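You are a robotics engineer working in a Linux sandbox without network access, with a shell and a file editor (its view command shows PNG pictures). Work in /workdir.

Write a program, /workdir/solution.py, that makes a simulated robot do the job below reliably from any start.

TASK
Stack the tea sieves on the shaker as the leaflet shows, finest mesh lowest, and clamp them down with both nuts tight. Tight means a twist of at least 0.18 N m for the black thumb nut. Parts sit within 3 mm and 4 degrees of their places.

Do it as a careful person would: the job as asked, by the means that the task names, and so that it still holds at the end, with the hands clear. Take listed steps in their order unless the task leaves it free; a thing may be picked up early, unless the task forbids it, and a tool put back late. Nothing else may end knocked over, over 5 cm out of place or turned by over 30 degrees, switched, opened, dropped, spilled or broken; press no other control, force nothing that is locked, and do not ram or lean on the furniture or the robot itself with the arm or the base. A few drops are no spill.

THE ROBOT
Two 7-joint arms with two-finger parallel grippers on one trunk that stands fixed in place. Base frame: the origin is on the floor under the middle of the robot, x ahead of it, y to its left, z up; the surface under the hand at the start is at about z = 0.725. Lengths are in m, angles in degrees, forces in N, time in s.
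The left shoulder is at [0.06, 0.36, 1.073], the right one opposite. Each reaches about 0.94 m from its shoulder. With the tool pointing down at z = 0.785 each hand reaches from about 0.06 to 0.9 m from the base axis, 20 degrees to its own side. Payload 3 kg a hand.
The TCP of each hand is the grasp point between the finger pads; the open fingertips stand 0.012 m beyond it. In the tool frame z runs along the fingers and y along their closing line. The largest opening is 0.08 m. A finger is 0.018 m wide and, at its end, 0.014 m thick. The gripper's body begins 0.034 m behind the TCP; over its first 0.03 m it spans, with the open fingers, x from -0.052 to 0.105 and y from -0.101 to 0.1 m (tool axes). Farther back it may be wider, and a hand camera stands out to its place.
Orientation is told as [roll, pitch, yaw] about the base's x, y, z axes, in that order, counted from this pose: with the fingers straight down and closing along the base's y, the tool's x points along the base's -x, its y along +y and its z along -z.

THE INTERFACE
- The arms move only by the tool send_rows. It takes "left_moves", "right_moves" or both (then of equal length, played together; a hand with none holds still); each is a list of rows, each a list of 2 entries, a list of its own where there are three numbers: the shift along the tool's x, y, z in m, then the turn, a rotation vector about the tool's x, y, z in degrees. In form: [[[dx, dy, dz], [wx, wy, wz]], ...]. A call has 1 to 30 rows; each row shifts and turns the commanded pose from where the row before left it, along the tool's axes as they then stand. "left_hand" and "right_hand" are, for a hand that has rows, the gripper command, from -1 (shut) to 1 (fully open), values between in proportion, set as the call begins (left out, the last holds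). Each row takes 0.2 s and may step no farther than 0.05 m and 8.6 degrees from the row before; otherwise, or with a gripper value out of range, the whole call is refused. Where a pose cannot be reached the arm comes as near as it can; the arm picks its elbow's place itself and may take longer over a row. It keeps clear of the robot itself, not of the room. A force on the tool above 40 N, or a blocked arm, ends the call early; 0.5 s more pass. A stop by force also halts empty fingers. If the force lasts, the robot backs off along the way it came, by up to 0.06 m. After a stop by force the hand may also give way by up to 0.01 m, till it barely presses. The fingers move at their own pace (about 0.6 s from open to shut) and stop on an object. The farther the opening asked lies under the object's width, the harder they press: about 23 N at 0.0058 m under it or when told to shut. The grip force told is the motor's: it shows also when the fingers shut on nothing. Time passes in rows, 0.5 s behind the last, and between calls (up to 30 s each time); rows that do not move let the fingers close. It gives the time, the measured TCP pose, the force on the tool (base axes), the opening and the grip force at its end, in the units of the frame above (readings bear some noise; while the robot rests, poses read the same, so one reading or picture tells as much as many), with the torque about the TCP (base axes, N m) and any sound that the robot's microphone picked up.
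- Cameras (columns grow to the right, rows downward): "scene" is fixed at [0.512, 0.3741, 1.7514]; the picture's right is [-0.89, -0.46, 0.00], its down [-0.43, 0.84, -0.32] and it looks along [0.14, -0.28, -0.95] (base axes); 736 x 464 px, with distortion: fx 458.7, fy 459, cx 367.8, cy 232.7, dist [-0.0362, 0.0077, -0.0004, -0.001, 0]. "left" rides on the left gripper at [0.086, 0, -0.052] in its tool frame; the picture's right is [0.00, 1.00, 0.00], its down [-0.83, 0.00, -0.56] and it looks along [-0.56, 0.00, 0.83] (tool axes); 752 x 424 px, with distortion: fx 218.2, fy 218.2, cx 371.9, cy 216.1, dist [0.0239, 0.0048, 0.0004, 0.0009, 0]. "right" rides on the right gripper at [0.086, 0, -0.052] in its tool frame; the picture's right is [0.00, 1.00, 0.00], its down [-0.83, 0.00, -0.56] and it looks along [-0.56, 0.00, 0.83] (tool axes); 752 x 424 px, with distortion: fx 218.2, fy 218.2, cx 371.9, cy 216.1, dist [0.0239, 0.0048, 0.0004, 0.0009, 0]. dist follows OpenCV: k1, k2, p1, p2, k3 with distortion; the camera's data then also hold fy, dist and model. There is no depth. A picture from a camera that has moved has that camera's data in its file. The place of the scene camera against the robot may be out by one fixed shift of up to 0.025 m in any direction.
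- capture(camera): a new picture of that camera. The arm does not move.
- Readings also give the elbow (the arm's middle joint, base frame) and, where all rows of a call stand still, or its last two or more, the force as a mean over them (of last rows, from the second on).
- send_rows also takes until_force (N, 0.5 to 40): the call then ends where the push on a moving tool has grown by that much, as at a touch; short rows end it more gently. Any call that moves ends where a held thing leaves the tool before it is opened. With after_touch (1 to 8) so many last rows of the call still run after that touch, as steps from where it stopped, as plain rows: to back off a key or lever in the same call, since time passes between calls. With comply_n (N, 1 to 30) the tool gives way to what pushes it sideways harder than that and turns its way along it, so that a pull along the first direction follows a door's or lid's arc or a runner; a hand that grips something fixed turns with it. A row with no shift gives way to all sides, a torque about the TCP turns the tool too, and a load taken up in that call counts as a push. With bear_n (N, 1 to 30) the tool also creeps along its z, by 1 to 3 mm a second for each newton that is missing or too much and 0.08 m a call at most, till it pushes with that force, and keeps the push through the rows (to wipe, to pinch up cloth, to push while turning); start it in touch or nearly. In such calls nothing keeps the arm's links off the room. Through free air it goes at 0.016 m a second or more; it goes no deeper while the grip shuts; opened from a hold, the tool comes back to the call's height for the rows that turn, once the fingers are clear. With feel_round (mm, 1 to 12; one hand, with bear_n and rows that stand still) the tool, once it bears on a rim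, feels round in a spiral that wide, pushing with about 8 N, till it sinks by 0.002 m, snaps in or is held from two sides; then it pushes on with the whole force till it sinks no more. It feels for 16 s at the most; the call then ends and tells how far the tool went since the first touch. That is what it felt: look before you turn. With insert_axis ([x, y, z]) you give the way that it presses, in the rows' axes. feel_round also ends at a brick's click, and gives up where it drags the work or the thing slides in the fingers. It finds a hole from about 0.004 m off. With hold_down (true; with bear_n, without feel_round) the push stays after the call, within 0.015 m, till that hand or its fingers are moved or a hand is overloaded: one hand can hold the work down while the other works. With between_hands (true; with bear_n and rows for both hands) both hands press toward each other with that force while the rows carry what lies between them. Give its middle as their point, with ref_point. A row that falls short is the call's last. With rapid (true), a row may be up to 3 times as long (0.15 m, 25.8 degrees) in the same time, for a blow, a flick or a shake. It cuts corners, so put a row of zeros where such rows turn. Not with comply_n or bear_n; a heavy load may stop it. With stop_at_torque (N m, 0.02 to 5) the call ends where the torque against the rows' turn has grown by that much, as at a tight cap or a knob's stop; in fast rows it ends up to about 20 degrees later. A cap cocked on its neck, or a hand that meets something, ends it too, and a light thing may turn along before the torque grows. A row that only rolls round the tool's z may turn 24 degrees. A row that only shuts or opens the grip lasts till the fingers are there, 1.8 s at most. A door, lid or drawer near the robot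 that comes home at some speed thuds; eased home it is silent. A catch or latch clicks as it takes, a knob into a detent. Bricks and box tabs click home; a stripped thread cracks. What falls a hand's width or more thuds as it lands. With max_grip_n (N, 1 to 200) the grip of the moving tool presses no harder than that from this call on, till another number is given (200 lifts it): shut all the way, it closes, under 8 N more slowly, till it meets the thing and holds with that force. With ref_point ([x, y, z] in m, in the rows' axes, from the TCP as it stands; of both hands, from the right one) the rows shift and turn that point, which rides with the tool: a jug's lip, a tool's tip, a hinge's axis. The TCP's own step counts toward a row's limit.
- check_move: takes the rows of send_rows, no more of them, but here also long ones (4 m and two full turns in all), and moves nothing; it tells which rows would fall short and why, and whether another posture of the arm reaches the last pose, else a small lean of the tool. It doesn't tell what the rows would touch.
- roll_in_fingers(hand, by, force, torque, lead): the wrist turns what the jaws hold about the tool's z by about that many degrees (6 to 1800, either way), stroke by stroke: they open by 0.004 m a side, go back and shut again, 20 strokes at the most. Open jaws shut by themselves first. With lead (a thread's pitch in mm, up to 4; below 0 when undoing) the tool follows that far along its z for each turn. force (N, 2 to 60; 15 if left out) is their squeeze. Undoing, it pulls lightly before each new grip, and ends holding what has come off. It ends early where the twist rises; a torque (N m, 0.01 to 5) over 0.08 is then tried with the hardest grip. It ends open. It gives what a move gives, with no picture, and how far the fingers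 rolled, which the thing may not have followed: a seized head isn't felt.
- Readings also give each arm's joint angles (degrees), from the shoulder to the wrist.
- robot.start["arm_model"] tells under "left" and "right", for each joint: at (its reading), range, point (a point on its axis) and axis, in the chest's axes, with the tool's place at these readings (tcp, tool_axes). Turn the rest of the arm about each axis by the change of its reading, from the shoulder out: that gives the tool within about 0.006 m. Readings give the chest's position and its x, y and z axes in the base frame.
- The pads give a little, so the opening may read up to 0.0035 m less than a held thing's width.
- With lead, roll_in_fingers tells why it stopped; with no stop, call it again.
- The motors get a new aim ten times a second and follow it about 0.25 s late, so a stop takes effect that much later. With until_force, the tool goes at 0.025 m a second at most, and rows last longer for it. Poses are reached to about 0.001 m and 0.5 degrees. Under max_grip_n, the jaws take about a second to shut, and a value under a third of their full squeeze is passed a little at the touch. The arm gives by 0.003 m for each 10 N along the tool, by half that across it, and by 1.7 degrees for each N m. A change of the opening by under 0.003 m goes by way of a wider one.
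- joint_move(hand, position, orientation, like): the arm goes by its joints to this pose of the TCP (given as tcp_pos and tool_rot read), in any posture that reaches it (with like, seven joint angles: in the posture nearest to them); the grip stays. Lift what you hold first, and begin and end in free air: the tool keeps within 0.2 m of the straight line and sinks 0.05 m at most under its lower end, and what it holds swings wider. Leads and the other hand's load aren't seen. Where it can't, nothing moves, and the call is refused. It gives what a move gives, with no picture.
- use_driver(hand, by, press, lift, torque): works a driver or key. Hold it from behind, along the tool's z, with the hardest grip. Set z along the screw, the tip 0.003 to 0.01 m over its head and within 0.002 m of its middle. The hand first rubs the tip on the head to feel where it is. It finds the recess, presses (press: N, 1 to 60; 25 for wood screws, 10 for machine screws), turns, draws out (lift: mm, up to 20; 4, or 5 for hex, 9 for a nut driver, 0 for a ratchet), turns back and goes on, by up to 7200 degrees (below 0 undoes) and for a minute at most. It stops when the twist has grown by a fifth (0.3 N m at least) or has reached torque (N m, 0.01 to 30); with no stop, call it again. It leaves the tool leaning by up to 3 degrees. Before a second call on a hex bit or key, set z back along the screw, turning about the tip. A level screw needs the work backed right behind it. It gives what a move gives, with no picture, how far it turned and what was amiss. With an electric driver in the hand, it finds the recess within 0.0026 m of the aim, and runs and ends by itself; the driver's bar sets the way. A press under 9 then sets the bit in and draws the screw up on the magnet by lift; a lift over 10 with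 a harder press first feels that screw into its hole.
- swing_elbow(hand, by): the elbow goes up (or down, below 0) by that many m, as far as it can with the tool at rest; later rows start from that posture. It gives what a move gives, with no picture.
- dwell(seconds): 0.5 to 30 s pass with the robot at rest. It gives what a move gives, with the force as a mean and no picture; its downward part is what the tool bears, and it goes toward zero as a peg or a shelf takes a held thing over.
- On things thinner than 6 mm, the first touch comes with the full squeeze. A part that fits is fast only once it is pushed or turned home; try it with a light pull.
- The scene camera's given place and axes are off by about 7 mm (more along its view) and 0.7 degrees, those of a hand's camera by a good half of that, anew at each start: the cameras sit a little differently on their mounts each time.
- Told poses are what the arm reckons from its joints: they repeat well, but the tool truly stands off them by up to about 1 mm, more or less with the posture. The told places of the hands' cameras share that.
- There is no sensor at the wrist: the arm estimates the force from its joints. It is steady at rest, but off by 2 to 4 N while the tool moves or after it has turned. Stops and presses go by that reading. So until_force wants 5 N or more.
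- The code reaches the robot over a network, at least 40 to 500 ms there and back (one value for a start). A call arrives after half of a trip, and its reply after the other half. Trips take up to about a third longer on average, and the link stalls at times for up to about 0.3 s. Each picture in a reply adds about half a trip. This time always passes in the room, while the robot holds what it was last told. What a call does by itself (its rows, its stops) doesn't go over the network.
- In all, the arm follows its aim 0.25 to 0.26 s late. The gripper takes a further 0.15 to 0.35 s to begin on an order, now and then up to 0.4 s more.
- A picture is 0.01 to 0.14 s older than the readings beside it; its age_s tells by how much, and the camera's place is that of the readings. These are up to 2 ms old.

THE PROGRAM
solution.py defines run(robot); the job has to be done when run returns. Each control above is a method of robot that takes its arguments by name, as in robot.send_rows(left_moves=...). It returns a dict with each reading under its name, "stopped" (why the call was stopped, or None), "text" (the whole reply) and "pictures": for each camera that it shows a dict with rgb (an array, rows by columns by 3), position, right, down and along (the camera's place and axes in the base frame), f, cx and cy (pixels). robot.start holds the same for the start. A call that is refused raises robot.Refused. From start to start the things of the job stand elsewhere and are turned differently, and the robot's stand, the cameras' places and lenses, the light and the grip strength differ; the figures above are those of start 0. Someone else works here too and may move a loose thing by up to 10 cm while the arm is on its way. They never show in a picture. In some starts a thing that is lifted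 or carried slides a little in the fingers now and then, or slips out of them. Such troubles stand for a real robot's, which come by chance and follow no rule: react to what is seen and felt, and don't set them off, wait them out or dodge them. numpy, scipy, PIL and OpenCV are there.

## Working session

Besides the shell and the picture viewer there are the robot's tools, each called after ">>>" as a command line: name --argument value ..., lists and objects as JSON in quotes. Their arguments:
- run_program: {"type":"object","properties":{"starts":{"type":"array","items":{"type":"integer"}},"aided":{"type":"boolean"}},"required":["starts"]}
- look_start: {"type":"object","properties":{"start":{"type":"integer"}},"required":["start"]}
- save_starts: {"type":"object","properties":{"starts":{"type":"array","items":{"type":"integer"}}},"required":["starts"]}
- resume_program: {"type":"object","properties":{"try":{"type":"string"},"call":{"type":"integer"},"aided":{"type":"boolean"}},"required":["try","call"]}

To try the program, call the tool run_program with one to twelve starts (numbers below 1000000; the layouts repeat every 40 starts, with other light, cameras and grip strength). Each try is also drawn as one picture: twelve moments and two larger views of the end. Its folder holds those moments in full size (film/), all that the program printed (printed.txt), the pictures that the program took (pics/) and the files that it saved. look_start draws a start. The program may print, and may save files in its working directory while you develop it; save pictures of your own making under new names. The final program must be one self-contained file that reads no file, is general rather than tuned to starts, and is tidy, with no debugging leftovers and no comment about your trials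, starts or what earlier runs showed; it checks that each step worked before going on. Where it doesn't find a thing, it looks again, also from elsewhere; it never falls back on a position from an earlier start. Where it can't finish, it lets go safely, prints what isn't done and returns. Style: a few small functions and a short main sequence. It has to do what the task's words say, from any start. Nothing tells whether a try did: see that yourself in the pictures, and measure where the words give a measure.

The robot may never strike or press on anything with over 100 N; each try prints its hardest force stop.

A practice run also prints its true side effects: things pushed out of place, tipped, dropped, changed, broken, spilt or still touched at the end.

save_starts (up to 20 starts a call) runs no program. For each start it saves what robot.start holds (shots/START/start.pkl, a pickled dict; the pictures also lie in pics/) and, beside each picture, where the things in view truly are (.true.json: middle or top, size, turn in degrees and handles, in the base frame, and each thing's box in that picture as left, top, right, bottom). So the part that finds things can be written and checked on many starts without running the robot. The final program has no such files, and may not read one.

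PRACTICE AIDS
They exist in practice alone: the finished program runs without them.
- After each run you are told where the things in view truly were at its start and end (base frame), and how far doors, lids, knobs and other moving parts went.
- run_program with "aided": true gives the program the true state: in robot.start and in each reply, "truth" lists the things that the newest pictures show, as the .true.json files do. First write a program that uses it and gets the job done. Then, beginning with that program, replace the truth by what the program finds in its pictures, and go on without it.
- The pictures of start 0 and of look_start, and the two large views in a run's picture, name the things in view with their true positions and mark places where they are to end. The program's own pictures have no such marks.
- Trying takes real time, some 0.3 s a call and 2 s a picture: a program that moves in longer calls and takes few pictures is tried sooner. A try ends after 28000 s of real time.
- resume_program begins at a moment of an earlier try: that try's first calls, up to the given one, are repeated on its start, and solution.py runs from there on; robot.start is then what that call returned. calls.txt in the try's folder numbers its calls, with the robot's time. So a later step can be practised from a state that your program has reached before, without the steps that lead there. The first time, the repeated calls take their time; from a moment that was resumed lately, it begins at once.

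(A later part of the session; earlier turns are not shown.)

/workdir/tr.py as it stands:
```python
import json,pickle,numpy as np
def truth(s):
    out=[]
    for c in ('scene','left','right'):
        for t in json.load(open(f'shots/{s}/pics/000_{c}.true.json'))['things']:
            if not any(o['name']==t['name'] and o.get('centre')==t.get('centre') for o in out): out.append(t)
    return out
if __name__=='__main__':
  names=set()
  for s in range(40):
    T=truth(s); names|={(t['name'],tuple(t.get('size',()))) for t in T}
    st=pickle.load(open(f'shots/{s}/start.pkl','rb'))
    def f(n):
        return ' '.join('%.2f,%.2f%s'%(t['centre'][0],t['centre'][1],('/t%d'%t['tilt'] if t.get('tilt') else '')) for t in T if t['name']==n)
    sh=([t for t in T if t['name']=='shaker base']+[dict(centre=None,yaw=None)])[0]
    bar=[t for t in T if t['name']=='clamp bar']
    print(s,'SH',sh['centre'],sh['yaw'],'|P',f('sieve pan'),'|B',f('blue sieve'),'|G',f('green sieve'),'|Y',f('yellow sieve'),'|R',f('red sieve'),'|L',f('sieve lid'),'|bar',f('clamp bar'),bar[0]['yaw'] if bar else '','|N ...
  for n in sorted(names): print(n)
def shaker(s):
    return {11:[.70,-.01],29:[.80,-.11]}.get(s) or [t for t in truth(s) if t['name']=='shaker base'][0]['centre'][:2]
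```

>>> run_program --starts '[81,86,88,89,90,91,92,95,97,98,99,101]' --aided true

```text
start 81: the program ran to its end; ended at 850 s after 566 calls; force stops 1, the hardest at 40 N; side effects: none; picture: runs/030_start81/film.png
truly, at the start (base frame, m): sieve pan middle [0.475, -0.37, 0.752], turned -90.0 degrees; blue sieve middle [0.62, -0.37, 0.752], turned -90.0 degrees; green sieve middle [0.72, 0.242, 0.75], turned -90.0 degrees; yellow sieve middle [0.4, 0.27, 0.75], turned 133.0 degrees; red sieve middle [0.62, -0.24, 0.752], turned -90.0 degrees; sieve lid middle [0.475, -0.235, 0.747], turned -90.0 degrees; clamp bar middle [0.395, -0.033, 0.737], turned 81.0 degrees; black thumb nut middle [0.712, 0.13, 0.734], turned -82.0 degrees; black thumb nut middle [0.575, 0.388, 0.733], turned -3.0 degrees; shaker base middle [0.6, -0.06, 0.854], turned -90.0 degrees; sieve set board middle [0.55, -0.06, 0.729], turned -90.0 degrees; sieve leaflet middle [0.889, -0.063, 0.858], turned -99.0 degrees
truly, at the end (base frame, m): sieve pan middle [0.6, -0.06, 0.788], turned -17.0 degrees; blue sieve middle [0.6, -0.06, 0.818], turned -67.0 degrees; green sieve middle [0.6, -0.06, 0.848], turned -120.0 degrees; yellow sieve middle [0.601, -0.06, 0.878], turned 93.0 degrees; red sieve middle [0.601, -0.06, 0.908], turned -80.0 degrees; sieve lid middle [0.601, -0.061, 0.933], turned -80.0 degrees; clamp bar middle [0.6, -0.06, 0.953], turned 89.0 degrees; black thumb nut middle [0.599, -0.136, 0.965], turned -31.0 degrees; black thumb nut middle [0.6, 0.016, 0.966], turned -57.0 degrees
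left nut: it slipped out of the fingers
Done: the sieves are stacked and both nuts are tight.

start 86: the program ran to its end; ended at 896 s after 533 calls; force stops 1, the hardest at 40 N; side effects: none; picture: runs/030_start86/film.png
truly, at the start (base frame, m): sieve pan middle [0.475, -0.27, 0.752], turned -90.0 degrees; blue sieve middle [0.62, -0.27, 0.752], turned -90.0 degrees; green sieve middle [0.64, 0.361, 0.752], turned -63.0 degrees; yellow sieve middle [0.444, 0.383, 0.752], turned -122.0 degrees; red sieve middle [0.62, -0.14, 0.752], turned -90.0 degrees; sieve lid middle [0.475, -0.135, 0.747], turned -90.0 degrees; clamp bar middle [0.379, -0.159, 0.73], turned -88.0 degrees; black thumb nut middle [0.461, 0.215, 0.741], turned -123.0 degrees; black thumb nut middle [0.672, 0.212, 0.741], turned -167.0 degrees; shaker base middle [0.6, 0.04, 0.854], turned -90.0 degrees; sieve set board middle [0.55, 0.04, 0.729], turned -90.0 degrees; sieve leaflet middle [0.877, 0.109, 0.858], turned -98.0 degrees; folded teal t-shirt middle [0.574, -0.519, 0.754], turned -89.0 degrees; folded teal t-shirt middle [0.591, -0.514, 0.734], turned -91.0 degrees
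truly, at the end (base frame, m): sieve pan middle [0.6, 0.041, 0.788], turned -42.0 degrees; blue sieve middle [0.6, 0.04, 0.818], turned -68.0 degrees; green sieve middle [0.6, 0.041, 0.848], turned -93.0 degrees; yellow sieve middle [0.6, 0.041, 0.878], turned -176.0 degrees; red sieve middle [0.6, 0.041, 0.908], turned -82.0 degrees; sieve lid middle [0.6, 0.041, 0.933], turned -92.0 degrees; clamp bar middle [0.6, 0.041, 0.953], turned -92.0 degrees; black thumb nut middle [0.601, 0.117, 0.966], turned -144.0 degrees; black thumb nut middle [0.597, -0.035, 0.965], turned 167.0 degrees
left nut: stopped in row 14 (left hand): the force on the tool passed its limit at 40 N (the readings are from after the stop); the commanded pose is now the measured one
Done: the sieves are stacked and both nuts are tight.

start 88: the program ran to its end; ended at 761 s after 509 calls; force stops 0; side effects: none; picture: runs/030_start88/film.png
truly, at the start (base frame, m): sieve pan middle [0.589, -0.364, 0.752], turned 92.0 degrees; blue sieve middle [0.77, -0.37, 0.752], turned -90.0 degrees; green sieve middle [0.86, 0.28, 0.749], turned -82.0 degrees; yellow sieve middle [0.659, 0.226, 0.752], turned 16.0 degrees; red sieve middle [0.748, -0.237, 0.752], turned -2.0 degrees; sieve lid middle [0.625, -0.235, 0.747], turned -90.0 degrees; clamp bar middle [0.569, 0.002, 0.738], turned -120.0 degrees; black thumb nut middle [0.54, -0.14, 0.734], turned -79.0 degrees; black thumb nut middle [0.808, 0.117, 0.741], turned 152.0 degrees; shaker base middle [0.75, -0.06, 0.854], turned -90.0 degrees; sieve set board middle [0.7, -0.06, 0.729], turned -90.0 degrees
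truly, at the end (base frame, m): sieve pan middle [0.75, -0.059, 0.788], turned 121.0 degrees; blue sieve middle [0.749, -0.059, 0.818], turned -60.0 degrees; green sieve middle [0.749, -0.059, 0.848], turned -73.0 degrees; yellow sieve middle [0.75, -0.06, 0.878], turned -6.0 degrees; red sieve middle [0.75, -0.06, 0.908], turned 9.0 degrees; sieve lid middle [0.75, -0.06, 0.933], turned -81.0 degrees; clamp bar middle [0.75, -0.061, 0.953], turned -91.0 degrees; black thumb nut middle [0.749, -0.136, 0.965], turned -7.0 degrees; black thumb nut middle [0.751, 0.016, 0.966], turned 141.0 degrees
Done: the sieves are stacked and both nuts are tight.

start 89: the program ran to its end; ended at 895 s after 530 calls; force stops 0; side effects: none; picture: runs/030_start89/film.png
truly, at the start (base frame, m): sieve pan middle [0.625, -0.22, 0.752], turned -90.0 degrees; blue sieve middle [0.77, -0.22, 0.752], turned -90.0 degrees; green sieve middle [0.77, 0.475, 0.75], turned 170.0 degrees; yellow sieve middle [0.598, 0.318, 0.752], turned 21.0 degrees; red sieve middle [0.77, -0.09, 0.752], turned -90.0 degrees; sieve lid middle [0.625, -0.085, 0.747], turned -90.0 degrees; clamp bar middle [0.582, 0.123, 0.738], turned 145.0 degrees; black thumb nut middle [0.847, 0.37, 0.741], turned -98.0 degrees; black thumb nut middle [0.729, 0.228, 0.741], turned 41.0 degrees; sieve set board middle [0.7, 0.09, 0.729], turned -90.0 degrees; shaker base middle [0.75, 0.09, 0.854], turned -90.0 degrees; folded teal t-shirt middle [0.724, -0.469, 0.754], turned -89.0 degrees
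truly, at the end (base frame, m): sieve pan middle [0.751, 0.091, 0.788], turned -44.0 degrees; blue sieve middle [0.75, 0.09, 0.818], turned -57.0 degrees; green sieve middle [0.75, 0.091, 0.848], turned 131.0 degrees; yellow sieve middle [0.75, 0.091, 0.878], turned -1.0 degrees; red sieve middle [0.751, 0.091, 0.908], turned -67.0 degrees; sieve lid middle [0.75, 0.09, 0.933], turned -51.0 degrees; clamp bar middle [0.751, 0.09, 0.953], turned 90.0 degrees; black thumb nut middle [0.75, 0.166, 0.966], turned -116.0 degrees; black thumb nut middle [0.75, 0.014, 0.965], turned 103.0 degrees
lid: it slipped out of the fingers
lid: it is not where it was
Done: the sieves are stacked and both nuts are tight.

start 90: the program ran to its end; ended at 951 s after 515 calls; force stops 0; side effects: none; picture: runs/030_start90/film.png
truly, at the start (base frame, m): sieve pan middle [0.575, -0.37, 0.752], turned -90.0 degrees; blue sieve middle [0.72, -0.37, 0.752], turned -90.0 degrees; green sieve middle [0.704, 0.338, 0.749], turned 169.0 degrees; yellow sieve middle [0.543, 0.294, 0.752], turned 60.0 degrees; red sieve middle [0.72, -0.24, 0.752], turned -90.0 degrees; sieve lid middle [0.575, -0.235, 0.747], turned -90.0 degrees; clamp bar middle [0.531, 0.094, 0.738], turned 126.0 degrees; black thumb nut middle [0.487, -0.102, 0.734], turned 123.0 degrees; black thumb nut middle [0.682, 0.162, 0.741], turned 94.0 degrees; shaker base middle [0.7, -0.06, 0.854], turned -90.0 degrees; sieve set board middle [0.65, -0.06, 0.729], turned -90.0 degrees
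truly, at the end (base frame, m): sieve pan middle [0.7, -0.06, 0.788], turned -60.0 degrees; blue sieve middle [0.7, -0.06, 0.818], turned -68.0 degrees; green sieve middle [0.7, -0.06, 0.848], turned 131.0 degrees; yellow sieve middle [0.701, -0.06, 0.878], turned 30.0 degrees; red sieve middle [0.702, -0.061, 0.908], turned -81.0 degrees; sieve lid middle [0.702, -0.061, 0.933], turned -81.0 degrees; clamp bar middle [0.7, -0.061, 0.953], turned 89.0 degrees; black thumb nut middle [0.699, -0.136, 0.965], turned -164.0 degrees; black thumb nut middle [0.701, 0.016, 0.966], turned 85.0 degrees
Done: the sieves are stacked and both nuts are tight.

start 91: the program ran to its end; ended at 1016 s after 640 calls; force stops 0; side effects: none; picture: runs/030_start91/film.png
truly, at the start (base frame, m): sieve pan middle [0.59, -0.319, 0.752], turned -7.0 degrees; blue sieve middle [0.72, -0.32, 0.752], turned -90.0 degrees; green sieve middle [0.808, 0.329, 0.749], turned 52.0 degrees; yellow sieve middle [0.541, 0.306, 0.752], turned -171.0 degrees; red sieve middle [0.72, -0.19, 0.752], turned -90.0 degrees; sieve lid middle [0.532, -0.177, 0.747], turned -179.0 degrees; clamp bar middle [0.519, -0.004, 0.738], turned -102.0 degrees; black thumb nut middle [0.49, 0.14, 0.734], turned -95.0 degrees; black thumb nut middle [0.611, 0.14, 0.741], turned 141.0 degrees; shaker base middle [0.7, -0.01, 0.854], turned -90.0 degrees; sieve set board middle [0.65, -0.01, 0.729], turned -90.0 degrees
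truly, at the end (base frame, m): sieve pan middle [0.7, -0.009, 0.788], turned 23.0 degrees; blue sieve middle [0.7, -0.009, 0.818], turned -69.0 degrees; green sieve middle [0.7, -0.01, 0.848], turned 20.0 degrees; yellow sieve middle [0.701, -0.009, 0.878], turned 157.0 degrees; red sieve middle [0.701, -0.009, 0.908], turned -81.0 degrees; sieve lid middle [0.7, -0.009, 0.933], turned -179.0 degrees; clamp bar middle [0.701, -0.01, 0.953], turned -91.0 degrees; black thumb nut middle [0.699, -0.085, 0.965], turned -8.0 degrees; black thumb nut middle [0.701, 0.067, 0.966], turned 148.0 degrees
left nut: it does not get tight
left nut: it does not get tight
left nut: it does not get tight
left nut: it does not get tight
left nut: it does not get tight
left nut: it does not get tight
left nut: it does not get tight
left nut: it does not get tight
Not done (gave up on the left nut): left nut

start 92: the program ran to its end; ended at 929 s after 580 calls; force stops 0; side effects: none; picture: runs/030_start92/film.png
truly, at the start (base frame, m): sieve pan middle [0.365, -0.369, 0.752], turned -169.0 degrees; blue sieve middle [0.52, -0.37, 0.752], turned -90.0 degrees; green sieve middle [0.497, 0.259, 0.752], turned -81.0 degrees; yellow sieve middle [0.343, 0.194, 0.752], turned 69.0 degrees; red sieve middle [0.52, -0.24, 0.752], turned -90.0 degrees; sieve lid middle [0.375, -0.235, 0.747], turned -90.0 degrees; clamp bar middle [0.353, 0.009, 0.738], turned -75.0 degrees; black thumb nut middle [0.611, 0.229, 0.734], turned -113.0 degrees; black thumb nut middle [0.536, 0.148, 0.741], turned 118.0 degrees; shaker base middle [0.5, -0.06, 0.854], turned -90.0 degrees; sieve leaflet middle [0.771, -0.04, 0.858], turned -96.0 degrees; sieve set board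 middle [0.45, -0.06, 0.729], turned -90.0 degrees; folded teal t-shirt middle [0.474, -0.619, 0.754], turned -89.0 degrees; folded teal t-shirt middle [0.491, -0.614, 0.734], turned -91.0 degrees
truly, at the end (base frame, m): sieve pan middle [0.498, -0.06, 0.788], turned -129.0 degrees; blue sieve middle [0.498, -0.06, 0.818], turned -68.0 degrees; green sieve middle [0.497, -0.06, 0.848], turned -123.0 degrees; yellow sieve middle [0.496, -0.06, 0.878], turned 40.0 degrees; red sieve middle [0.496, -0.06, 0.908], turned -80.0 degrees; sieve lid middle [0.496, -0.06, 0.933], turned -70.0 degrees; clamp bar middle [0.5, -0.06, 0.953], turned -90.0 degrees; black thumb nut middle [0.499, 0.016, 0.966], turned -122.0 degrees; black thumb nut middle [0.499, -0.136, 0.965], turned -166.0 degrees
clamp bar: it is not where it was
Done: the sieves are stacked and both nuts are tight.

start 95: the program ran to its end; ended at 976 s after 521 calls; force stops 0; side effects: none; picture: runs/030_start95/film.png
truly, at the start (base frame, m): sieve pan middle [0.625, -0.42, 0.752], turned -90.0 degrees; blue sieve middle [0.77, -0.42, 0.752], turned -90.0 degrees; green sieve middle [0.853, 0.198, 0.752], turned 80.0 degrees; yellow sieve middle [0.686, 0.336, 0.744], turned 81.0 degrees; red sieve middle [0.77, -0.29, 0.752], turned -90.0 degrees; sieve lid middle [0.625, -0.285, 0.747], turned -90.0 degrees; clamp bar middle [0.576, -0.119, 0.738], turned 46.0 degrees; black thumb nut middle [0.638, 0.126, 0.741], turned -46.0 degrees; black thumb nut middle [0.755, 0.048, 0.741], turned 52.0 degrees; shaker base middle [0.75, -0.11, 0.854], turned -90.0 degrees; sieve set board middle [0.7, -0.11, 0.729], turned -90.0 degrees
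truly, at the end (base frame, m): sieve pan middle [0.75, -0.109, 0.788], turned -61.0 degrees; blue sieve middle [0.75, -0.11, 0.818], turned -67.0 degrees; green sieve middle [0.75, -0.109, 0.848], turned 71.0 degrees; yellow sieve middle [0.749, -0.11, 0.878], turned 30.0 degrees; red sieve middle [0.75, -0.11, 0.908], turned -66.0 degrees; sieve lid middle [0.75, -0.11, 0.933], turned -76.0 degrees; clamp bar middle [0.75, -0.111, 0.953], turned 90.0 degrees; black thumb nut middle [0.75, -0.034, 0.966], turned -56.0 degrees; black thumb nut middle [0.75, -0.186, 0.965], turned 114.0 degrees
truly, parts that move: brown sample box left lid wing turns from 90 (shut) to 0 (open) degrees: 0 at the start, 0 to 0 on the way, 0 at the end; brown sample box left back ear turns from 90 (shut) to 0 (open) degrees: 0 at the start, 0 to 0 on the way, 0 at the end; brown sample box left side turns from 90 (shut) to 0 (open) degrees: 0 at the start, 0 to 0 on the way, 0 at the end
red sieve: it is not where it was
clamp bar: it slipped out of the fingers
Done: the sieves are stacked and both nuts are tight.

start 97: the program ran to its end; ended at 871 s after 537 calls; force stops 0; side effects: none; picture: runs/030_start97/film.png
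truly, at the start (base frame, m): sieve pan middle [0.375, -0.37, 0.752], turned -90.0 degrees; blue sieve middle [0.52, -0.37, 0.752], turned -90.0 degrees; green sieve middle [0.551, 0.276, 0.752], turned 8.0 degrees; yellow sieve middle [0.374, 0.392, 0.744], turned -17.0 degrees; red sieve middle [0.52, -0.24, 0.752], turned -90.0 degrees; sieve lid middle [0.375, -0.235, 0.747], turned -90.0 degrees; clamp bar middle [0.365, -0.06, 0.738], turned -90.0 degrees; black thumb nut middle [0.509, 0.18, 0.741], turned -159.0 degrees; black thumb nut middle [0.611, 0.071, 0.734], turned 56.0 degrees; shaker base middle [0.5, -0.06, 0.854], turned -90.0 degrees; sieve set board middle [0.45, -0.06, 0.729], turned -90.0 degrees; folded teal t-shirt middle [0.474, -0.619, 0.754], turned -89.0 degrees; folded teal t-shirt middle [0.491, -0.614, 0.734], turned -91.0 degrees; sieve leaflet middle [0.788, -0.097, 0.858], turned -92.0 degrees
truly, at the end (base frame, m): sieve pan middle [0.5, -0.06, 0.788], turned -31.0 degrees; blue sieve middle [0.5, -0.06, 0.818], turned -62.0 degrees; green sieve middle [0.5, -0.06, 0.848], turned -25.0 degrees; yellow sieve middle [0.501, -0.06, 0.878], turned -40.0 degrees; red sieve middle [0.501, -0.06, 0.908], turned -81.0 degrees; sieve lid middle [0.501, -0.059, 0.933], turned -72.0 degrees; clamp bar middle [0.5, -0.06, 0.953], turned -92.0 degrees; black thumb nut middle [0.502, 0.016, 0.966], turned -171.0 degrees; black thumb nut middle [0.498, -0.136, 0.965], turned 93.0 degrees
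Done: the sieves are stacked and both nuts are tight.

start 98: the program ran to its end; ended at 940 s after 646 calls; force stops 0; side effects: none; picture: runs/030_start98/film.png
truly, at the start (base frame, m): sieve pan middle [0.575, -0.27, 0.752], turned -90.0 degrees; blue sieve middle [0.72, -0.27, 0.752], turned -90.0 degrees; green sieve middle [0.812, 0.356, 0.75], turned 167.0 degrees; yellow sieve middle [0.586, 0.404, 0.752], turned 71.0 degrees; red sieve middle [0.72, -0.14, 0.752], turned -90.0 degrees; sieve lid middle [0.575, -0.135, 0.747], turned -90.0 degrees; clamp bar middle [0.652, 0.195, 0.738], turned -5.0 degrees; black thumb nut middle [0.467, 0.318, 0.733], turned 52.0 degrees; black thumb nut middle [0.479, 0.239, 0.733], turned -147.0 degrees; shaker base middle [0.7, 0.04, 0.854], turned -90.0 degrees; sieve set board middle [0.65, 0.04, 0.729], turned -90.0 degrees; folded teal t-shirt middle [0.674, -0.519, 0.754], turned -89.0 degrees; folded teal t-shirt middle [0.691, -0.514, 0.734], turned -91.0 degrees
truly, at the end (base frame, m): sieve pan middle [0.699, 0.043, 0.788], turned -64.0 degrees; blue sieve middle [0.699, 0.043, 0.818], turned -64.0 degrees; green sieve middle [0.699, 0.043, 0.848], turned 132.0 degrees; yellow sieve middle [0.699, 0.042, 0.878], turned 27.0 degrees; red sieve middle [0.699, 0.042, 0.908], turned -84.0 degrees; sieve lid middle [0.699, 0.042, 0.933], turned -74.0 degrees; clamp bar middle [0.699, 0.042, 0.953], turned -95.0 degrees; black thumb nut middle [0.705, 0.118, 0.966], turned 25.0 degrees; black thumb nut middle [0.693, -0.033, 0.965], turned -97.0 degrees
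left nut: stopped in row 1 (left hand): the held thing left the tool; the commanded pose is now the measured one
left nut: it does not get tight
left nut: it does not get tight
left nut: it does not get tight
left nut: it does not get tight
left nut: it does not get tight
left nut: it does not get tight
left nut: it does not get tight
Not done (gave up on the left nut): left nut

start 99: the program ran to its end; ended at 836 s after 503 calls; force stops 0; side effects: none; picture: runs/030_start99/film.png
truly, at the start (base frame, m): sieve pan middle [0.525, -0.32, 0.752], turned -90.0 degrees; blue sieve middle [0.67, -0.32, 0.752], turned -90.0 degrees; green sieve middle [0.742, 0.366, 0.749], turned -53.0 degrees; yellow sieve middle [0.531, 0.175, 0.752], turned -24.0 degrees; red sieve middle [0.67, -0.19, 0.752], turned -90.0 degrees; sieve lid middle [0.478, -0.187, 0.747], turned 92.0 degrees; clamp bar middle [0.515, -0.01, 0.738], turned -90.0 degrees; black thumb nut middle [0.465, -0.025, 0.741], turned -92.0 degrees; black thumb nut middle [0.538, 0.276, 0.741], turned -100.0 degrees; shaker base middle [0.65, -0.01, 0.854], turned -90.0 degrees; sieve set board middle [0.6, -0.01, 0.729], turned -90.0 degrees; folded teal t-shirt middle [0.624, -0.569, 0.754], turned -89.0 degrees; folded teal t-shirt middle [0.641, -0.564, 0.734], turned -91.0 degrees; sieve leaflet middle [0.886, -0.046, 0.858], turned -95.0 degrees
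truly, at the end (base frame, m): sieve pan middle [0.65, -0.009, 0.788], turned -48.0 degrees; blue sieve middle [0.651, -0.009, 0.818], turned -68.0 degrees; green sieve middle [0.651, -0.009, 0.848], turned -91.0 degrees; yellow sieve middle [0.65, -0.009, 0.878], turned -33.0 degrees; red sieve middle [0.65, -0.01, 0.908], turned -80.0 degrees; sieve lid middle [0.649, -0.011, 0.933], turned 92.0 degrees; clamp bar middle [0.65, -0.011, 0.953], turned -90.0 degrees; black thumb nut middle [0.649, -0.086, 0.965], turned -4.0 degrees; black thumb nut middle [0.65, 0.066, 0.966], turned -109.0 degrees
clamp bar: it is not where it was
Done: the sieves are stacked and both nuts are tight.

start 101: the program ran to its end; ended at 1017 s after 584 calls; force stops 0; side effects: none; picture: runs/030_start101/film.png
truly, at the start (base frame, m): sieve pan middle [0.499, -0.268, 0.752], turned 166.0 degrees; blue sieve middle [0.67, -0.32, 0.752], turned -90.0 degrees; green sieve middle [0.686, 0.321, 0.752], turned 83.0 degrees; yellow sieve middle [0.516, 0.374, 0.75], turned -167.0 degrees; red sieve middle [0.708, -0.197, 0.752], turned -93.0 degrees; sieve lid middle [0.477, -0.126, 0.747], turned 174.0 degrees; clamp bar middle [0.443, 0.076, 0.736], turned 86.0 degrees; black thumb nut middle [0.495, 0.218, 0.741], turned -91.0 degrees; black thumb nut middle [0.691, 0.205, 0.741], turned -91.0 degrees; shaker base middle [0.65, -0.01, 0.854], turned -90.0 degrees; sieve set board middle [0.6, -0.01, 0.729], turned -90.0 degrees; folded teal t-shirt middle [0.624, -0.569, 0.754], turned -89.0 degrees; folded teal t-shirt middle [0.641, -0.564, 0.734], turned -91.0 degrees
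truly, at the end (base frame, m): sieve pan middle [0.651, -0.01, 0.788], turned -176.0 degrees; blue sieve middle [0.651, -0.01, 0.818], turned -62.0 degrees; green sieve middle [0.652, -0.01, 0.848], turned 53.0 degrees; yellow sieve middle [0.651, -0.011, 0.878], turned 144.0 degrees; red sieve middle [0.651, -0.011, 0.908], turned -74.0 degrees; sieve lid middle [0.652, -0.012, 0.933], turned -166.0 degrees; clamp bar middle [0.651, -0.01, 0.953], turned 89.0 degrees; black thumb nut middle [0.651, 0.066, 0.966], turned -104.0 degrees; black thumb nut middle [0.649, -0.086, 0.965], turned -24.0 degrees
lid: it slipped out of the fingers
lid: it slipped out of the fingers
Done: the sieves are stacked and both nuts are tight.
```

```bash
cd /workdir; f(){ grep -v "elbow\|TXT" runs/030_start$1/log.txt | sed 's/ cpu.*//' ; }; echo 91; f 91 | sed -n '/run_down left/,$p' | grep -v "felt" | cut -c1-200 | head -48
```

```text
91
[229 t347 r529] == run_down left nut
[235 t360 r542] spot left nut v45 ['turn_nut', 'pick'] 0.65 err [0.2 1.5 1.3] tilt 1.4/0 moved [-0.6  0.5 -0.7]
[241 t368 r553] spot left nut v46 ['pick', 'check_load'] 0.66 err [0.3 1.1 0.6] tilt 1.3/0 moved [ 1.6  0.4 -0.4]
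[241 t368 r553] pick left nut l c0.0 t2/0 goal [0.7   0.066 0.964] opening 0.0300
[245 t374 r565] spot left nut v47 ['put', 'check_load'] 0.74 err [1.7 0.4 0.2] tilt 0.7/1 moved [ 0.8 -0.2  0.3]
[245 t374 r565] track_shaker 0.73 [ 0.7018 -0.0092] 0.12
[247 t378 r572] lower True off [0.1061 0.1537 1.2143] F [-0.4 -0.7 -0.6]
[251 t381 r580] spot left nut v48 ['turn_nut', 'put'] 0.68 err [0.6 1.5 1.8] tilt 1.5/0 moved [-1.3  0.7  0.7]
[251 t381 r580] track_shaker 0.77 [ 0.7012 -0.0092] 0.20
[251 t381 r580] stroke_plan left nut left lean 0 sweep 280
[257 t390 r592] spot left nut v50 ['turn_nut', 'axis_of'] 0.70 err [0.6 1.1 1.2] tilt 1.5/0 moved [-0.5  0.2  1.3]
[257 t390 r592] axis_of off [-0.1212  0.1566] z 0.9653 turned 0
[300 t482 r809] == run_down right nut
[306 t495 r822] spot right nut v51 ['turn_nut', 'pick'] 0.62 err [-1.  -1.4  1.4] tilt 1.8/0 moved [-0.3  0.2 -0.1]
[312 t502 r832] spot right nut v52 ['pick', 'check_load'] 0.56 err [ 0.4 -1.3  1. ] tilt 1.1/0 moved [ 1.8 -1.3 -0.4]
[312 t502 r832] pick right nut r c0.1 t2/0 goal [ 0.701 -0.085  0.964] opening 0.0311
[317 t509 r844] spot right nut v53 ['put', 'check_load'] 0.71 err [ 0.1 -1.1  1.1] tilt 0.3/1 moved [0.1 0.3 0.1]
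[317 t509 r844] track_shaker 0.78 [ 0.7003 -0.0104] 0.03
[320 t513 r851] lower True off [-0.2835 -0.1115  1.1914] F [-0.9 -0.1  0.4]
[324 t517 r858] spot right nut v54 ['turn_nut', 'put'] 0.71 err [-0.2 -0.5  1.4] tilt 1.3/0 moved [-0.4 -0.   0.3]
[324 t517 r858] track_shaker 0.78 [ 0.7003 -0.0104] -0.14
[324 t517 r858] stroke_plan right nut right lean 0 sweep 280
[331 t530 r872] spot right nut v56 ['turn_nut', 'axis_of'] 0.71 err [0.2 0.  1.3] tilt 1.1/0 moved [0.2 0.4 1.4]
[331 t530 r872] axis_of off [0.0092 0.198 ] z 0.9654 turned 0
[376 t623 r1071] == tighten right nut
[376 t623 r1071] stroke_plan right nut right lean 0 sweep 280
[382 t635 r1083] spot right nut v58 ['turn_nut', 'axis_of'] 0.61 err [ 0.2 -0.2  0.7] tilt 1.1/0 moved [0.3 0.1 1.4]
[382 t635 r1083] axis_of off [0.0413 0.0703] z 0.9588 turned 1900
[405 t671 r1186] slips True [302, 302, 311, 315, 311, 303, 303, 312, 315, 309] Tz [-14, -8, -14, -11, 79, 76, 49, 59, 43, 37, 74, 51, 51, 45]
[407 t674 r1192] == tighten left nut
[407 t674 r1192] stroke_plan left nut left lean 0 sweep 280
[415 t690 r1214] spot left nut v60 ['turn_nut', 'axis_of'] 0.64 err [0.7 0.9 0.5] tilt 1.9/0 moved [-0.   1.2  1.2]
[415 t690 r1214] axis_of off [0.1674 0.6653] z 0.9586 turned 1900
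[438 t727 r1335] slips False [312, 302, 308, 315, 315, 309, 302, 302, 304, 313] Tz [28, 12, 25, 25, -31, -23, 7, -17, -29, -31, -11, 7, 17, -11]
[452 t746 r1405] slips False [302, 312, 316, 315, 306, 306, 313, 316, 312, 302] Tz [-33, 16, 32, 22, 4, -2, -10, -8, -32, 8, -8, -13, -30, -27]
[466 t765 r1488] slips False [304, 307, 315, 316, 311, 303, 309, 315, 315, 309] Tz [-16, 25, 7, 21, -17, 2, -12, -19, -14, -16, 1, -9, -10, -20]
[481 t785 r1562] slips False [311, 302, 306, 312, 315, 309, 302, 307, 313, 315] Tz [25, 27, 16, 21, -19, -27, -4, -11, -21, -30, -21, -1, 3, -14]
[495 t804 r1624] slips False [315, 309, 302, 306, 313, 315, 308, 302, 309, 315] Tz [-25, 24, 7, 19, -15, -24, -38, 8, 1, -35, -24, -8, 11, -13]
[509 t824 r1688] slips False [315, 315, 309, 302, 309, 315, 315, 308, 303, 312] Tz [-48, 21, 12, 11, 0, -31, -31, -12, -3, -16, -24, -24, -8, -1]
[524 t844 r1792] slips False [309, 315, 315, 308, 303, 311, 316, 313, 306, 306] Tz [19, 12, 19, 16, 2, -21, -25, -24, -24, -9, -16, -25, -28, -4]
[539 t864 r1895] slips False [304, 311, 315, 312, 304, 306, 313, 315, 309, 302] Tz [25, 15, 27, 9, 6, -13, -14, -10, -33, 13, -10, -16, -28, -14]
[554 t885 r1981] slips False [302, 309, 315, 315, 307, 306, 313, 316, 312, 304] Tz [16, 19, 31, 22, -17, 11, -21, -13, -18, -17, -15, -5, -29, -40]
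[554 t885 r1981] !! it does not get tight | left off [ 0.2  0.3 -0.3] rot [ 0.1  0.2 -0.4] F [ 2.9 -2.4 -1. ] op 0.0304 room 0.007 None [ -18.3   51.4   61.6   83.3  -46.    73.  -162.7]
[556 t887 r1987] stroke_plan left nut left lean 0 sweep 280
[564 t903 r2007] spot left nut v62 ['turn_nut', 'axis_of'] 0.66 err [0.5 1.  0.7] tilt 1.3/0 moved [0.9 2.4 1.6]
[564 t903 r2007] axis_of off [0.5546 1.2238] z 0.9578 turned 4700
[567 t908 r2018] !! it does not get tight | left off [ 0.   0.6 -0.2] rot [-0. -0.  0.] F [0.6 1.6 2. ] op 0.0315 room 0.081 None [26.8 33.  -2.9 85.9  2.1 61.1 12.8]
[569 t910 r2025] stroke_plan left nut left lean 0 sweep 280
```

```bash
cd /workdir; f(){ grep -v "elbow\|TXT" runs/030_start$1/log.txt | sed 's/ cpu.*//' ; }; echo 98; f 98 | sed -n '/run_down left/,$p' | cut -c1-200 | head -90
```

```text
98
[206 t287 r480] == run_down left nut
[212 t296 r490] spot left nut v41 ['turn_nut', 'pick'] 0.64 err [-1.3  0.7  0.9] tilt 1.3/0 moved [-0.1  0.1 -0.2]
[218 t302 r499] spot left nut v42 ['pick', 'check_load'] 0.68 err [-1.   0.2  0.1] tilt 0.6/0 moved [ 1.6 -0.2 -1. ]
[218 t302 r499] pick left nut l c0.1 t2/0 goal [0.699 0.116 0.964] opening 0.0306
[221 t306 r507] spot left nut v43 ['put', 'check_load'] 0.73 err [-0.2 -0.1 -0.4] tilt 0.8/0 moved [ 0.  -0.4  0.1]
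[221 t306 r507] track_shaker 0.69 [0.6996 0.0401] 0.06
[224 t310 r515] lower True off [ 0.0995 -0.271   0.4996] F [0.7 0.9 0. ]
[228 t313 r521] spot left nut v44 ['turn_nut', 'put'] 0.74 err [-1.   0.8  0.9] tilt 1.7/0 moved [-1.   1.   0.5]
[228 t313 r522] track_shaker 0.73 [0.6998 0.0404] 0.08
[228 t313 r522] stroke_plan left nut left lean 0 sweep 270
[234 t322 r532] spot left nut v46 ['turn_nut', 'axis_of'] 0.70 err [-1.   0.5  0.5] tilt 1.1/0 moved [-0.8  0.   0.6]
[234 t322 r532] axis_of off [-0.3015  0.0336] z 0.9646 turned 0
[237 t326 r540] felt [-0.  -0.1] -> [699.4 116.4] F [-0.4 -0.9  1. ] Tz 0.05
[242 t333 r549] felt [ 0.7 -0.2] -> [700.1 116.1] F [ 4.9 -3.4  2.2] Tz 0.44
[243 t337 r566] felt [0.1 0.2] -> [700.2 116.4] F [ 2.5 -0.2  0.2] Tz -0.68
[248 t345 r580] felt [-0.2  0.1] -> [699.9 116.5] F [ 2.6 -3.6  1.9] Tz 0.52
[249 t349 r594] felt [-0.1 -0.2] -> [699.8 116.3] F [-6.4  1.6 -0.2] Tz -0.66
[254 t357 r605] felt [ 0.2 -0.1] -> [700.  116.2] F [ 2.1 -2.5  1.2] Tz 0.47
[255 t361 r621] felt [0. 0.] -> [700.  116.2] F [-6.   2.   0.6] Tz -0.68
[260 t369 r632] felt [-0.1  0. ] -> [700.  116.3] F [ 1.1 -1.9  2.7] Tz 0.48
[261 t373 r646] felt [0.1 0.2] -> [700.1 116.5] F [-5.6  3.1  2.8] Tz -0.68
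[265 t381 r660] felt [-0.2  0.1] -> [699.9 116.6] F [ 2.  -2.6  2.2] Tz 0.55
[266 t385 r679] felt [-0.1 -0.3] -> [699.7 116.3] F [-2.1  1.4 -1.5] Tz -0.65
[270 t391 r690] felt [ 0.1 -0. ] -> [699.9 116.2] F [ 2.1 -3.5  3. ] Tz 0.45
[271 t395 r707] felt [-0.  -0.1] -> [699.8 116.1] F [-2.1  2.2 -0.8] Tz -0.67
[276 t403 r723] felt [-0.1  0. ] -> [699.8 116.1] F [ 3.6 -3.2  1.9] Tz 0.55
[277 t407 r744] felt [0.  0.1] -> [699.8 116.2] F [-5.7  4.2 -1.5] Tz -0.67
[281 t414 r755] felt [ 0.1 -0. ] -> [699.9 116.2] F [ 0.9 -1.6  1.5] Tz 0.35
[282 t415 r758] felt [-0.1  0. ] -> [699.8 116.2] F [ 1.7 -1.8  1.7] Tz 0.36
[284 t417 r762] == run_down right nut
[289 t430 r777] spot right nut v47 ['turn_nut', 'pick'] 0.69 err [-0.2 -0.   0.4] tilt 1.6/0 moved [ 1.1 -0.3  0.3]
[295 t437 r786] spot right nut v48 ['pick', 'check_load'] 0.66 err [-0.9  0.3  0.1] tilt 1.0/0 moved [-0.3  0.5 -0.1]
[295 t437 r786] pick right nut r c0.2 t1/0 goal [ 0.7   -0.036  0.964] opening 0.0302
[299 t442 r797] spot right nut v49 ['put', 'check_load'] 0.68 err [-1.1  0.8 -0. ] tilt 0.3/1 moved [-0.3  0.4  0. ]
[299 t442 r797] track_shaker 0.72 [0.6993 0.0413] -0.14
[301 t445 r803] lower True off [ 0.4253 -0.3485  0.7742] F [ 1.5 -1.1  1.2]
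[305 t448 r810] spot right nut v50 ['turn_nut', 'put'] 0.74 err [-0.3  0.9  0.7] tilt 1.4/0 moved [ 0.4 -0.1  0.1]
[305 t448 r810] track_shaker 0.70 [0.6995 0.0412] -0.05
[305 t448 r810] stroke_plan right nut right lean 0 sweep 280
[311 t456 r821] spot right nut v52 ['turn_nut', 'axis_of'] 0.63 err [-0.2  0.5  1. ] tilt 1.5/0 moved [ 0.6 -0.8  1.1]
[311 t456 r821] axis_of off [ 0.1501 -0.333 ] z 0.9651 turned 0
[315 t462 r830] felt [-0.2 -0.1] -> [699.4 -35.3] F [-0.1 -1.  -0.7] Tz -0.18
[319 t467 r840] felt [ 0.4 -0.6] -> [699.8 -35.9] F [ 1.7 -3.2 -1.1] Tz 0.05
[320 t471 r859] felt [0.1 0. ] -> [699.9 -35.8] F [-2.4 -1.9  7.9] Tz 0.36
[324 t478 r871] felt [ 0. -0.] -> [699.9 -35.9] F [ 0.2 -2.7 -0.1] Tz -0.01
[325 t483 r888] felt [0. 0.] -> [700.  -35.9] F [-3.5 -0.5  8. ] Tz 0.27
[330 t490 r899] felt [-0.1  0.1] -> [699.9 -35.8] F [ 1.2 -1.1 -0.9] Tz 0.02
[331 t494 r915] felt [0.1 0. ] -> [700.  -35.7] F [-5.1 -0.5  5.6] Tz 0.38
[336 t502 r928] felt [ 0.1 -0.1] -> [700.1 -35.9] F [ 1.4 -2.1  0.4] Tz -0.14
[337 t507 r946] felt [-0.4 -0.1] -> [699.7 -36. ] F [-0.8 -1.   6.7] Tz 0.40
[342 t515 r959] felt [-0.   0.1] -> [699.7 -35.9] F [ 1.  -1.7 -0.6] Tz -0.03
[343 t519 r976] felt [0.2 0.1] -> [699.9 -35.8] F [-3.5 -0.8  7.6] Tz 0.41
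[347 t526 r989] felt [-0.  0.] -> [699.9 -35.8] F [ 3.3 -0.1 -2.2] Tz 0.04
[348 t531 r1006] felt [-0.2 -0.1] -> [699.7 -35.9] F [-4.4 -1.   6.3] Tz 0.51
[353 t538 r1017] felt [-0.1  0.1] -> [699.7 -35.8] F [ 0.7 -3.8 -0.7] Tz 0.01
[354 t541 r1032] felt [-0.  -0.1] -> [699.7 -35.9] F [-3.3 -2.1  2.9] Tz 0.29
[356 t544 r1037] == tighten right nut
[356 t544 r1037] stroke_plan right nut right lean 0 sweep 280
[362 t555 r1050] spot right nut v54 ['turn_nut', 'axis_of'] 0.58 err [0.  0.6 0.3] tilt 2.6/0 moved [ 0.4 -0.3  1. ]
[362 t555 r1050] axis_of off [ 0.3128 -0.3561] z 0.9584 turned 1900
[365 t560 r1058] felt [-0.3 -0.2] -> [699.5 -35.4] F [-3.4 -1.4  1.8] Tz 0.23
[369 t566 r1070] felt [ 0.2 -0.4] -> [699.7 -35.8] F [0.9 0.9 1.3] Tz 0.29
[370 t570 r1088] felt [0. 0.] -> [699.7 -35.7] F [-4.6 -2.7  8.8] Tz 0.55
[375 t577 r1099] felt [ 0.  -0.1] -> [699.8 -35.8] F [ 1.5 -0.4  0. ] Tz 0.06
[376 t581 r1111] felt [-0.  -0.1] -> [699.8 -35.9] F [-3.7  1.6  4.7] Tz 0.66
[385 t588 r1142] slips False [299, 299, 299, 299, 299, 299, 299, 299, 299, 310] Tz [13, -2, 10, 6, 66, 73, 89, 92, 96, 104, 111, 103, 140, 118]
[390 t595 r1157] felt [ 0.1 -0.2] -> [699.9 -36.1] F [-4.5  0.5  1.9] Tz 0.29
[391 t599 r1169] felt [-0.  -0.1] -> [699.9 -36.2] F [-2.3  1.4  5.6] Tz 0.98
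[400 t606 r1203] slips True [310, 310, 302, 299, 306, 310, 310, 302, 299, 310] Tz [12, 14, 23, 29, 98, 97, 61, 117, 127, 109, 74, 67, 143, 131]
[402 t608 r1210] == tighten left nut
[402 t608 r1210] stroke_plan left nut left lean 0 sweep 270
[410 t623 r1229] spot left nut v56 ['turn_nut', 'axis_of'] 0.63 err [-1.1  0.   0. ] tilt 0.8/0 moved [-0.8 -1.1  0.7]
[410 t623 r1229] axis_of off [-0.3422 -0.5963] z 0.9581 turned 1900
[413 t628 r1240] felt [-0.1 -0.7] -> [699.1 116. ] F [-0.2 -2.8  0.3] Tz 0.01
[417 t633 r1252] felt [ 0.9 -0.3] -> [700.  115.6] F [ 3.4 -1.8  2.4] Tz 0.57
[418 t637 r1279] felt [0.1 0.2] -> [700.1 115.8] F [-2.1  3.2  0.4] Tz 0.05
[422 t644 r1297] felt [ 0.1 -0. ] -> [700.2 115.8] F [ 4.2 -1.7  2.8] Tz 0.54
[423 t648 r1316] felt [-0.2  0.1] -> [700.  115.9] F [-2.   4.8 -0.4] Tz -0.40
[432 t655 r1353] slips False [310, 310, 302, 299, 306, 310, 310, 299, 302, 310] Tz [-64, 51, 54, 54, -40, -26, -44, -10, -9, -16, -42, -64, 18, -4]
[437 t663 r1368] felt [ 0.1 -0. ] -> [700.1 115.9] F [1.3 0.3 2.7] Tz 0.51
[438 t666 r1384] felt [ 0.1 -0.1] -> [700.2 115.8] F [-4.4  4.  -0.6] Tz -0.05
[447 t674 r1421] slips False [310, 310, 306, 299, 306, 313, 310, 302, 302, 310] Tz [55, 49, 51, 51, -5, -24, -48, -18, -15, -12, -34, -66, 12, 3]
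[451 t681 r1434] felt [ 0.7 -0.2] -> [700.9 115.5] F [ 8.4 -3.7  1.9] Tz 0.55
[452 t684 r1449] felt [-0.2  0.2] -> [700.7 115.7] F [-0.6  4.8 -1.5] Tz -0.10
[461 t691 r1485] slips False [310, 310, 306, 299, 306, 313, 310, 302, 302, 310] Tz [-71, 49, 45, 55, -10, -35, -49, -13, 4, -27, -35, -72, 8, 6]
[465 t698 r1500] felt [ 0.6 -0.2] -> [701.3 115.5] F [ 5.3 -2.3  1.5] Tz 0.43
[466 t701 r1516] felt [-0.3  0.3] -> [701.  115.8] F [-1.3  3.1 -1.7] Tz -0.04
[475 t708 r1556] slips False [310, 310, 306, 299, 306, 310, 310, 302, 299, 310] Tz [-82, 46, 48, 43, -4, -5, -47, 4, 7, -10, -27, -64, 14, 5]
[480 t717 r1574] felt [ 0.7 -0.3] -> [701.7 115.5] F [-3.7  0.7  4.6] Tz 0.42
[481 t720 r1590] felt [-0.2  0.1] -> [701.5 115.6] F [-4.8  3.6 -2.6] Tz -0.24
```

```bash
cd /workdir; f(){ grep -v "elbow\|TXT" runs/030_start$1/log.txt | sed 's/ cpu.*//' ; }; echo 81; f 81 | grep -B6 -A8 "STOP.*40 N" | cut -c1-220; echo 86;  f 86 | grep -B12 -A14 "STOP.*40 N" | cut -c1-220; cat drift.py; python3 drift.py 030_start92 | cut -c1-200 | tail -32
```

```text
81
[75 t122 r204] shove_plan clamp bar None
[80 t135 r218] spot clamp bar v17 ['lay_ready', 'pick'] 0.78 err [-0.3 -0.1 -1.1] tilt 11.1/14 moved [-0.4 -1.3 -0.1]
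[86 t141 r228] spot clamp bar v18 ['pick', 'check_load'] 0.62 err [-0.6 -0.9 -0.7] tilt 12.0/13 moved [-1.2  0.3  0.2]
[86 t141 r228] pick clamp bar l c0.7 t11/0 goal [0.426 0.101 0.732] opening 0.0275
[90 t144 r238] spot clamp bar v19 ['put', 'check_load'] 0.64 err [-1.2 -0.2 -0.6] tilt 1.3/2 moved [-0.6  0.4 -0.4]
[90 t144 r238] track_shaker 0.00 [ 0.5995 -0.0589] 0.08
[92 t148 r246]   STOP send_rows stopped in row 9 (left hand): the force on the tool passed its limit at 40 N (the readings are from after the 
[92 t148 r246] lower True off [ 0.2527  0.4103 -0.8041] F [ 1.4 -0.8 -1.5]
[96 t151 r252] spot clamp bar v20 ['lay_ready', 'put'] 0.78 err [-1.1 -1.3 -0.6] tilt 0.3/0 moved [ 0.2 -0.8  0.3]
[96 t151 r252] track_shaker 0.00 [ 0.5995 -0.0589] 0.08
[96 t151 r252] == seat pan
[102 t162 r266] spot pan v21 ['pick'] 0.54 err [ 4.4  2.  -3.3] tilt 1.9/0 moved [ 3.9  1.6 -2.4]
[108 t169 r277] spot pan v22 ['pick', 'check_load'] 0.63 err [-0.   0.5 -0.2] tilt 2.2/2 moved [-0.5  1.4  2.6]
[108 t169 r277] pick pan r c-0.0 t0/0 goal [ 0.6   -0.059  0.768] opening 0.0043
[112 t174 r287] spot pan v23 ['put', 'check_load'] 0.70 err [-0.6  0.6  0.2] tilt 0.9/1 moved [0.6 0.1 0.5]
86
[467 t790 r1514] spot right nut v62 ['turn_nut', 'axis_of'] 0.66 err [-1.2  0.6 -0.1] tilt 1.5/0 moved [-3.9 -0.1 -0.2]
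[467 t790 r1514] axis_of off [-1.978  -0.1939] z 0.9560 turned 2740
[470 t795 r1525] felt [-0.3 -0.7] -> [598.5 -36. ] F [-1.4 -4.  -1. ] Tz 0.33
[474 t801 r1537] felt [-0.5  0.3] -> [598.  -35.7] F [-3.8  3.9 -0.5] Tz 0.06
[475 t804 r1553] felt [-0.   0.1] -> [597.9 -35.6] F [-1.7 -2.2  0.7] Tz 0.31
[484 t813 r1595] slips True [304, 299, 307, 309, 307, 299, 299, 307, 309, 307] Tz [-6, 6, -9, 6, 31, 68, 78, 40, 34, 7, 83, 52, 45, 15]
[486 t815 r1600] == tighten left nut
[486 t815 r1600] stroke_plan left nut left lean 0 sweep 280
[494 t831 r1617] spot left nut v64 ['turn_nut', 'axis_of'] 0.64 err [-1.3  0.4  0. ] tilt 1.1/0 moved [-1.2 -0.6  0.9]
[494 t831 r1617] axis_of off [-0.5095 -0.2499] z 0.9571 turned 2460
[498 t838 r1625] felt [-0.1 -0.5] -> [600.2 116.2] F [ 3.8 -2.   1.6] Tz 0.10
[503 t845 r1640] felt [ 0.6 -0.2] -> [600.8 116. ] F [-0.1  2.2  0.3] Tz -0.16
[504 t849 r1655]   STOP send_rows stopped in row 14 (left hand): the force on the tool passed its limit at 40 N (the readings are from after the
[504 t849 r1655] !! stopped in row 14 (left hand): the force on the tool passed its limit at 40 N (the readings are from after the stop); the commanded pose is now the measured one | left off [-0.1 -0.1  0.5] rot [ 0.2  
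[506 t852 r1660] stroke_plan left nut left lean 0 sweep 280
[512 t863 r1671] spot left nut v66 ['turn_nut', 'axis_of'] 0.64 err [-1.2  0.5  0.2] tilt 1.0/0 moved [-1.1 -0.4  1.1]
[512 t863 r1671] axis_of off [-0.4553 -0.2162] z 0.9573 turned 2460
[516 t870 r1681] felt [0. 0.] -> [600.4 116.7] F [2.1 2.1 0.3] Tz 0.00
[520 t876 r1692] felt [ 0.6 -0.2] -> [601.  116.5] F [0.8 1.2 0. ] Tz 0.30
[521 t880 r1709] felt [ 0.1 -0.1] -> [601.1 116.4] F [ 3.6 -5.4  1.5] Tz -0.23
[530 t888 r1766] slips True [302, 302, 309, 312, 307, 299, 304, 312, 312, 304] Tz [-1, -10, -2, 30, -23, 76, 66, 43, 23, 18, 78, 58, 36, 12]
import pickle,glob,sys,numpy as np
from tr import shaker
for d in sorted(glob.glob(f'runs/{sys.argv[1]}*')):
    s=int(d.split('start')[1]); sh=np.array(shaker(s%40)); print(d)
    last=None
    for f in sorted(glob.glob(d+'/v*.pkl')):
        D=pickle.load(open(f,'rb'))
        T=[t for t in D['truth'] or [] if t['centre'][2]>0.78 and np.hypot(*(t['centre'][:2]-sh))<.09 and t['name'] not in('sieve leaflet',) and 'rod' not in t['name']]
        T.sort(key=lambda t:t['centre'][2])
        if D['where'][-1:]==['put'] or 'axis_of' in D['where']:
            line=' '.join('%s(%d,%d%s)'%(t['name'].replace('sieve','').strip()[:3],*np.round((t['centre'][:2]-sh)*1e3),',t%d'%t['tilt'] if t['tilt'] else '') for t in T)
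            print('  ',f[-8:-4],D['side'][0],D['now'],((D['shaker'][:2,3]-sh)*1e3).round(1),line)
runs/030_start92
   v015 l left nut [0.3 0.3] sha(0,0)
   v020 l clamp bar [0.3 0.3] sha(0,0)
   v024 l clamp bar [0.3 0.3] sha(0,0)
   v028 l pan [-1.  1.] pan(0,0) sha(0,0)
   v032 r blue sieve [-0.2  0.1] pan(0,0) blu(-1,0) sha(0,0)
   v036 l green sieve [-1.4  1.3] pan(0,0) blu(0,0) gre(0,0) sha(0,0)
   v040 r yellow sieve [0.2 0.1] pan(0,0) blu(0,0) gre(0,0) sha(0,0) yel(0,0)
   v044 r red sieve [0.4 0.1] pan(0,0) blu(0,0) gre(0,0) sha(0,0) yel(0,0) red(0,0)
   v048 l lid [-0.9  0.9] pan(0,0) blu(0,0) gre(0,0) sha(0,0) yel(0,0) red(0,1) lid(0,1)
   v057 l clamp bar [-1.8  1.8] pan(-2,0) blu(-2,0) gre(-3,0) sha(-1,0) yel(-3,0) red(-4,0) lid(-4,0) cla(0,1)
   v061 l left nut [-1.4  0.8] pan(-2,0) blu(-2,0) gre(-3,0) sha(-1,0) yel(-4,0) red(-4,0) lid(-4,0) cla(0,1) bla(-1,76)
   v062 r left nut [-1.4  1.1] pan(-2,0) blu(-2,0) gre(-3,0) sha(-1,0) yel(-4,0) red(-4,0) lid(-4,0) cla(0,1) bla(-1,76)
   v063 r left nut [-1.4  1.1] pan(-2,0) blu(-2,0) gre(-3,0) sha(-1,0) yel(-4,0) red(-4,0) lid(-4,0) cla(0,1) bla(-1,76)
   v067 l right nut [-1.4  1.1] pan(-1,0) blu(-2,0) gre(-3,0) sha(0,0) yel(-3,0) red(-4,0) lid(-3,0) cla(0,1) bla(-1,76) bla(0,-76)
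   v068 r right nut [-1.4  1.1] pan(-1,0) blu(-2,0) gre(-3,0) sha(0,0) yel(-3,0) red(-4,0) lid(-3,0) cla(0,1) bla(-1,76) bla(0,-76)
   v069 r right nut [-1.4  1.1] pan(-1,0) blu(-2,0) gre(-3,0) sha(0,0) yel(-3,0) red(-4,0) lid(-3,0) cla(0,1) bla(-1,76) bla(0,-76)
   v070 r right nut [-1.4  1.1] pan(-2,0) blu(-2,0) gre(-3,0) sha(-1,0) yel(-4,0) red(-4,0) lid(-4,0) cla(0,1) bla(-1,76) bla(0,-76)
   v071 r right nut [-1.4  1.1] pan(-2,0) blu(-2,0) gre(-3,0) sha(-1,0) yel(-4,0) red(-4,0) lid(-4,0) cla(0,1) bla(-1,76) bla(0,-76)
   v072 r left nut [-1.4  1.1] pan(-2,0) blu(-2,0) gre(-3,0) sha(-1,0) yel(-4,0) red(-4,0) lid(-4,0) cla(0,1,t1) bla(0,-76) bla(-1,76)
   v073 r left nut [-1.4  1.1] pan(-2,0) blu(-2,0) gre(-3,0) sha(-1,0) yel(-4,0) red(-4,0) lid(-4,0) cla(0,1,t1) bla(0,-76) bla(-1,76)
   v074 r right nut [-1.4  1.1] pan(-2,0) blu(-2,0) gre(-3,0) sha(-1,0) yel(-4,0) red(-4,0) lid(-3,0) cla(0,0) bla(-1,-76) bla(-1,76)
   v075 r right nut [-1.4  1.1] pan(-2,0) blu(-2,0) gre(-3,0) sha(-1,0) yel(-4,0) red(-4,0) lid(-3,0) cla(0,0) bla(-1,-76) bla(-1,76)
   v076 r left nut [-1.4  1.1] pan(-2,0) blu(-2,0) gre(-3,0) sha(-1,0) yel(-4,0) red(-4,0) lid(-4,0) cla(0,0) bla(-1,-76) bla(-1,76)
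   v077 r left nut [-1.4  1.1] pan(-2,0) blu(-2,0) gre(-3,0) sha(-1,0) yel(-4,0) red(-4,0) lid(-4,0) cla(0,0) bla(-1,-76) bla(-1,76)
```

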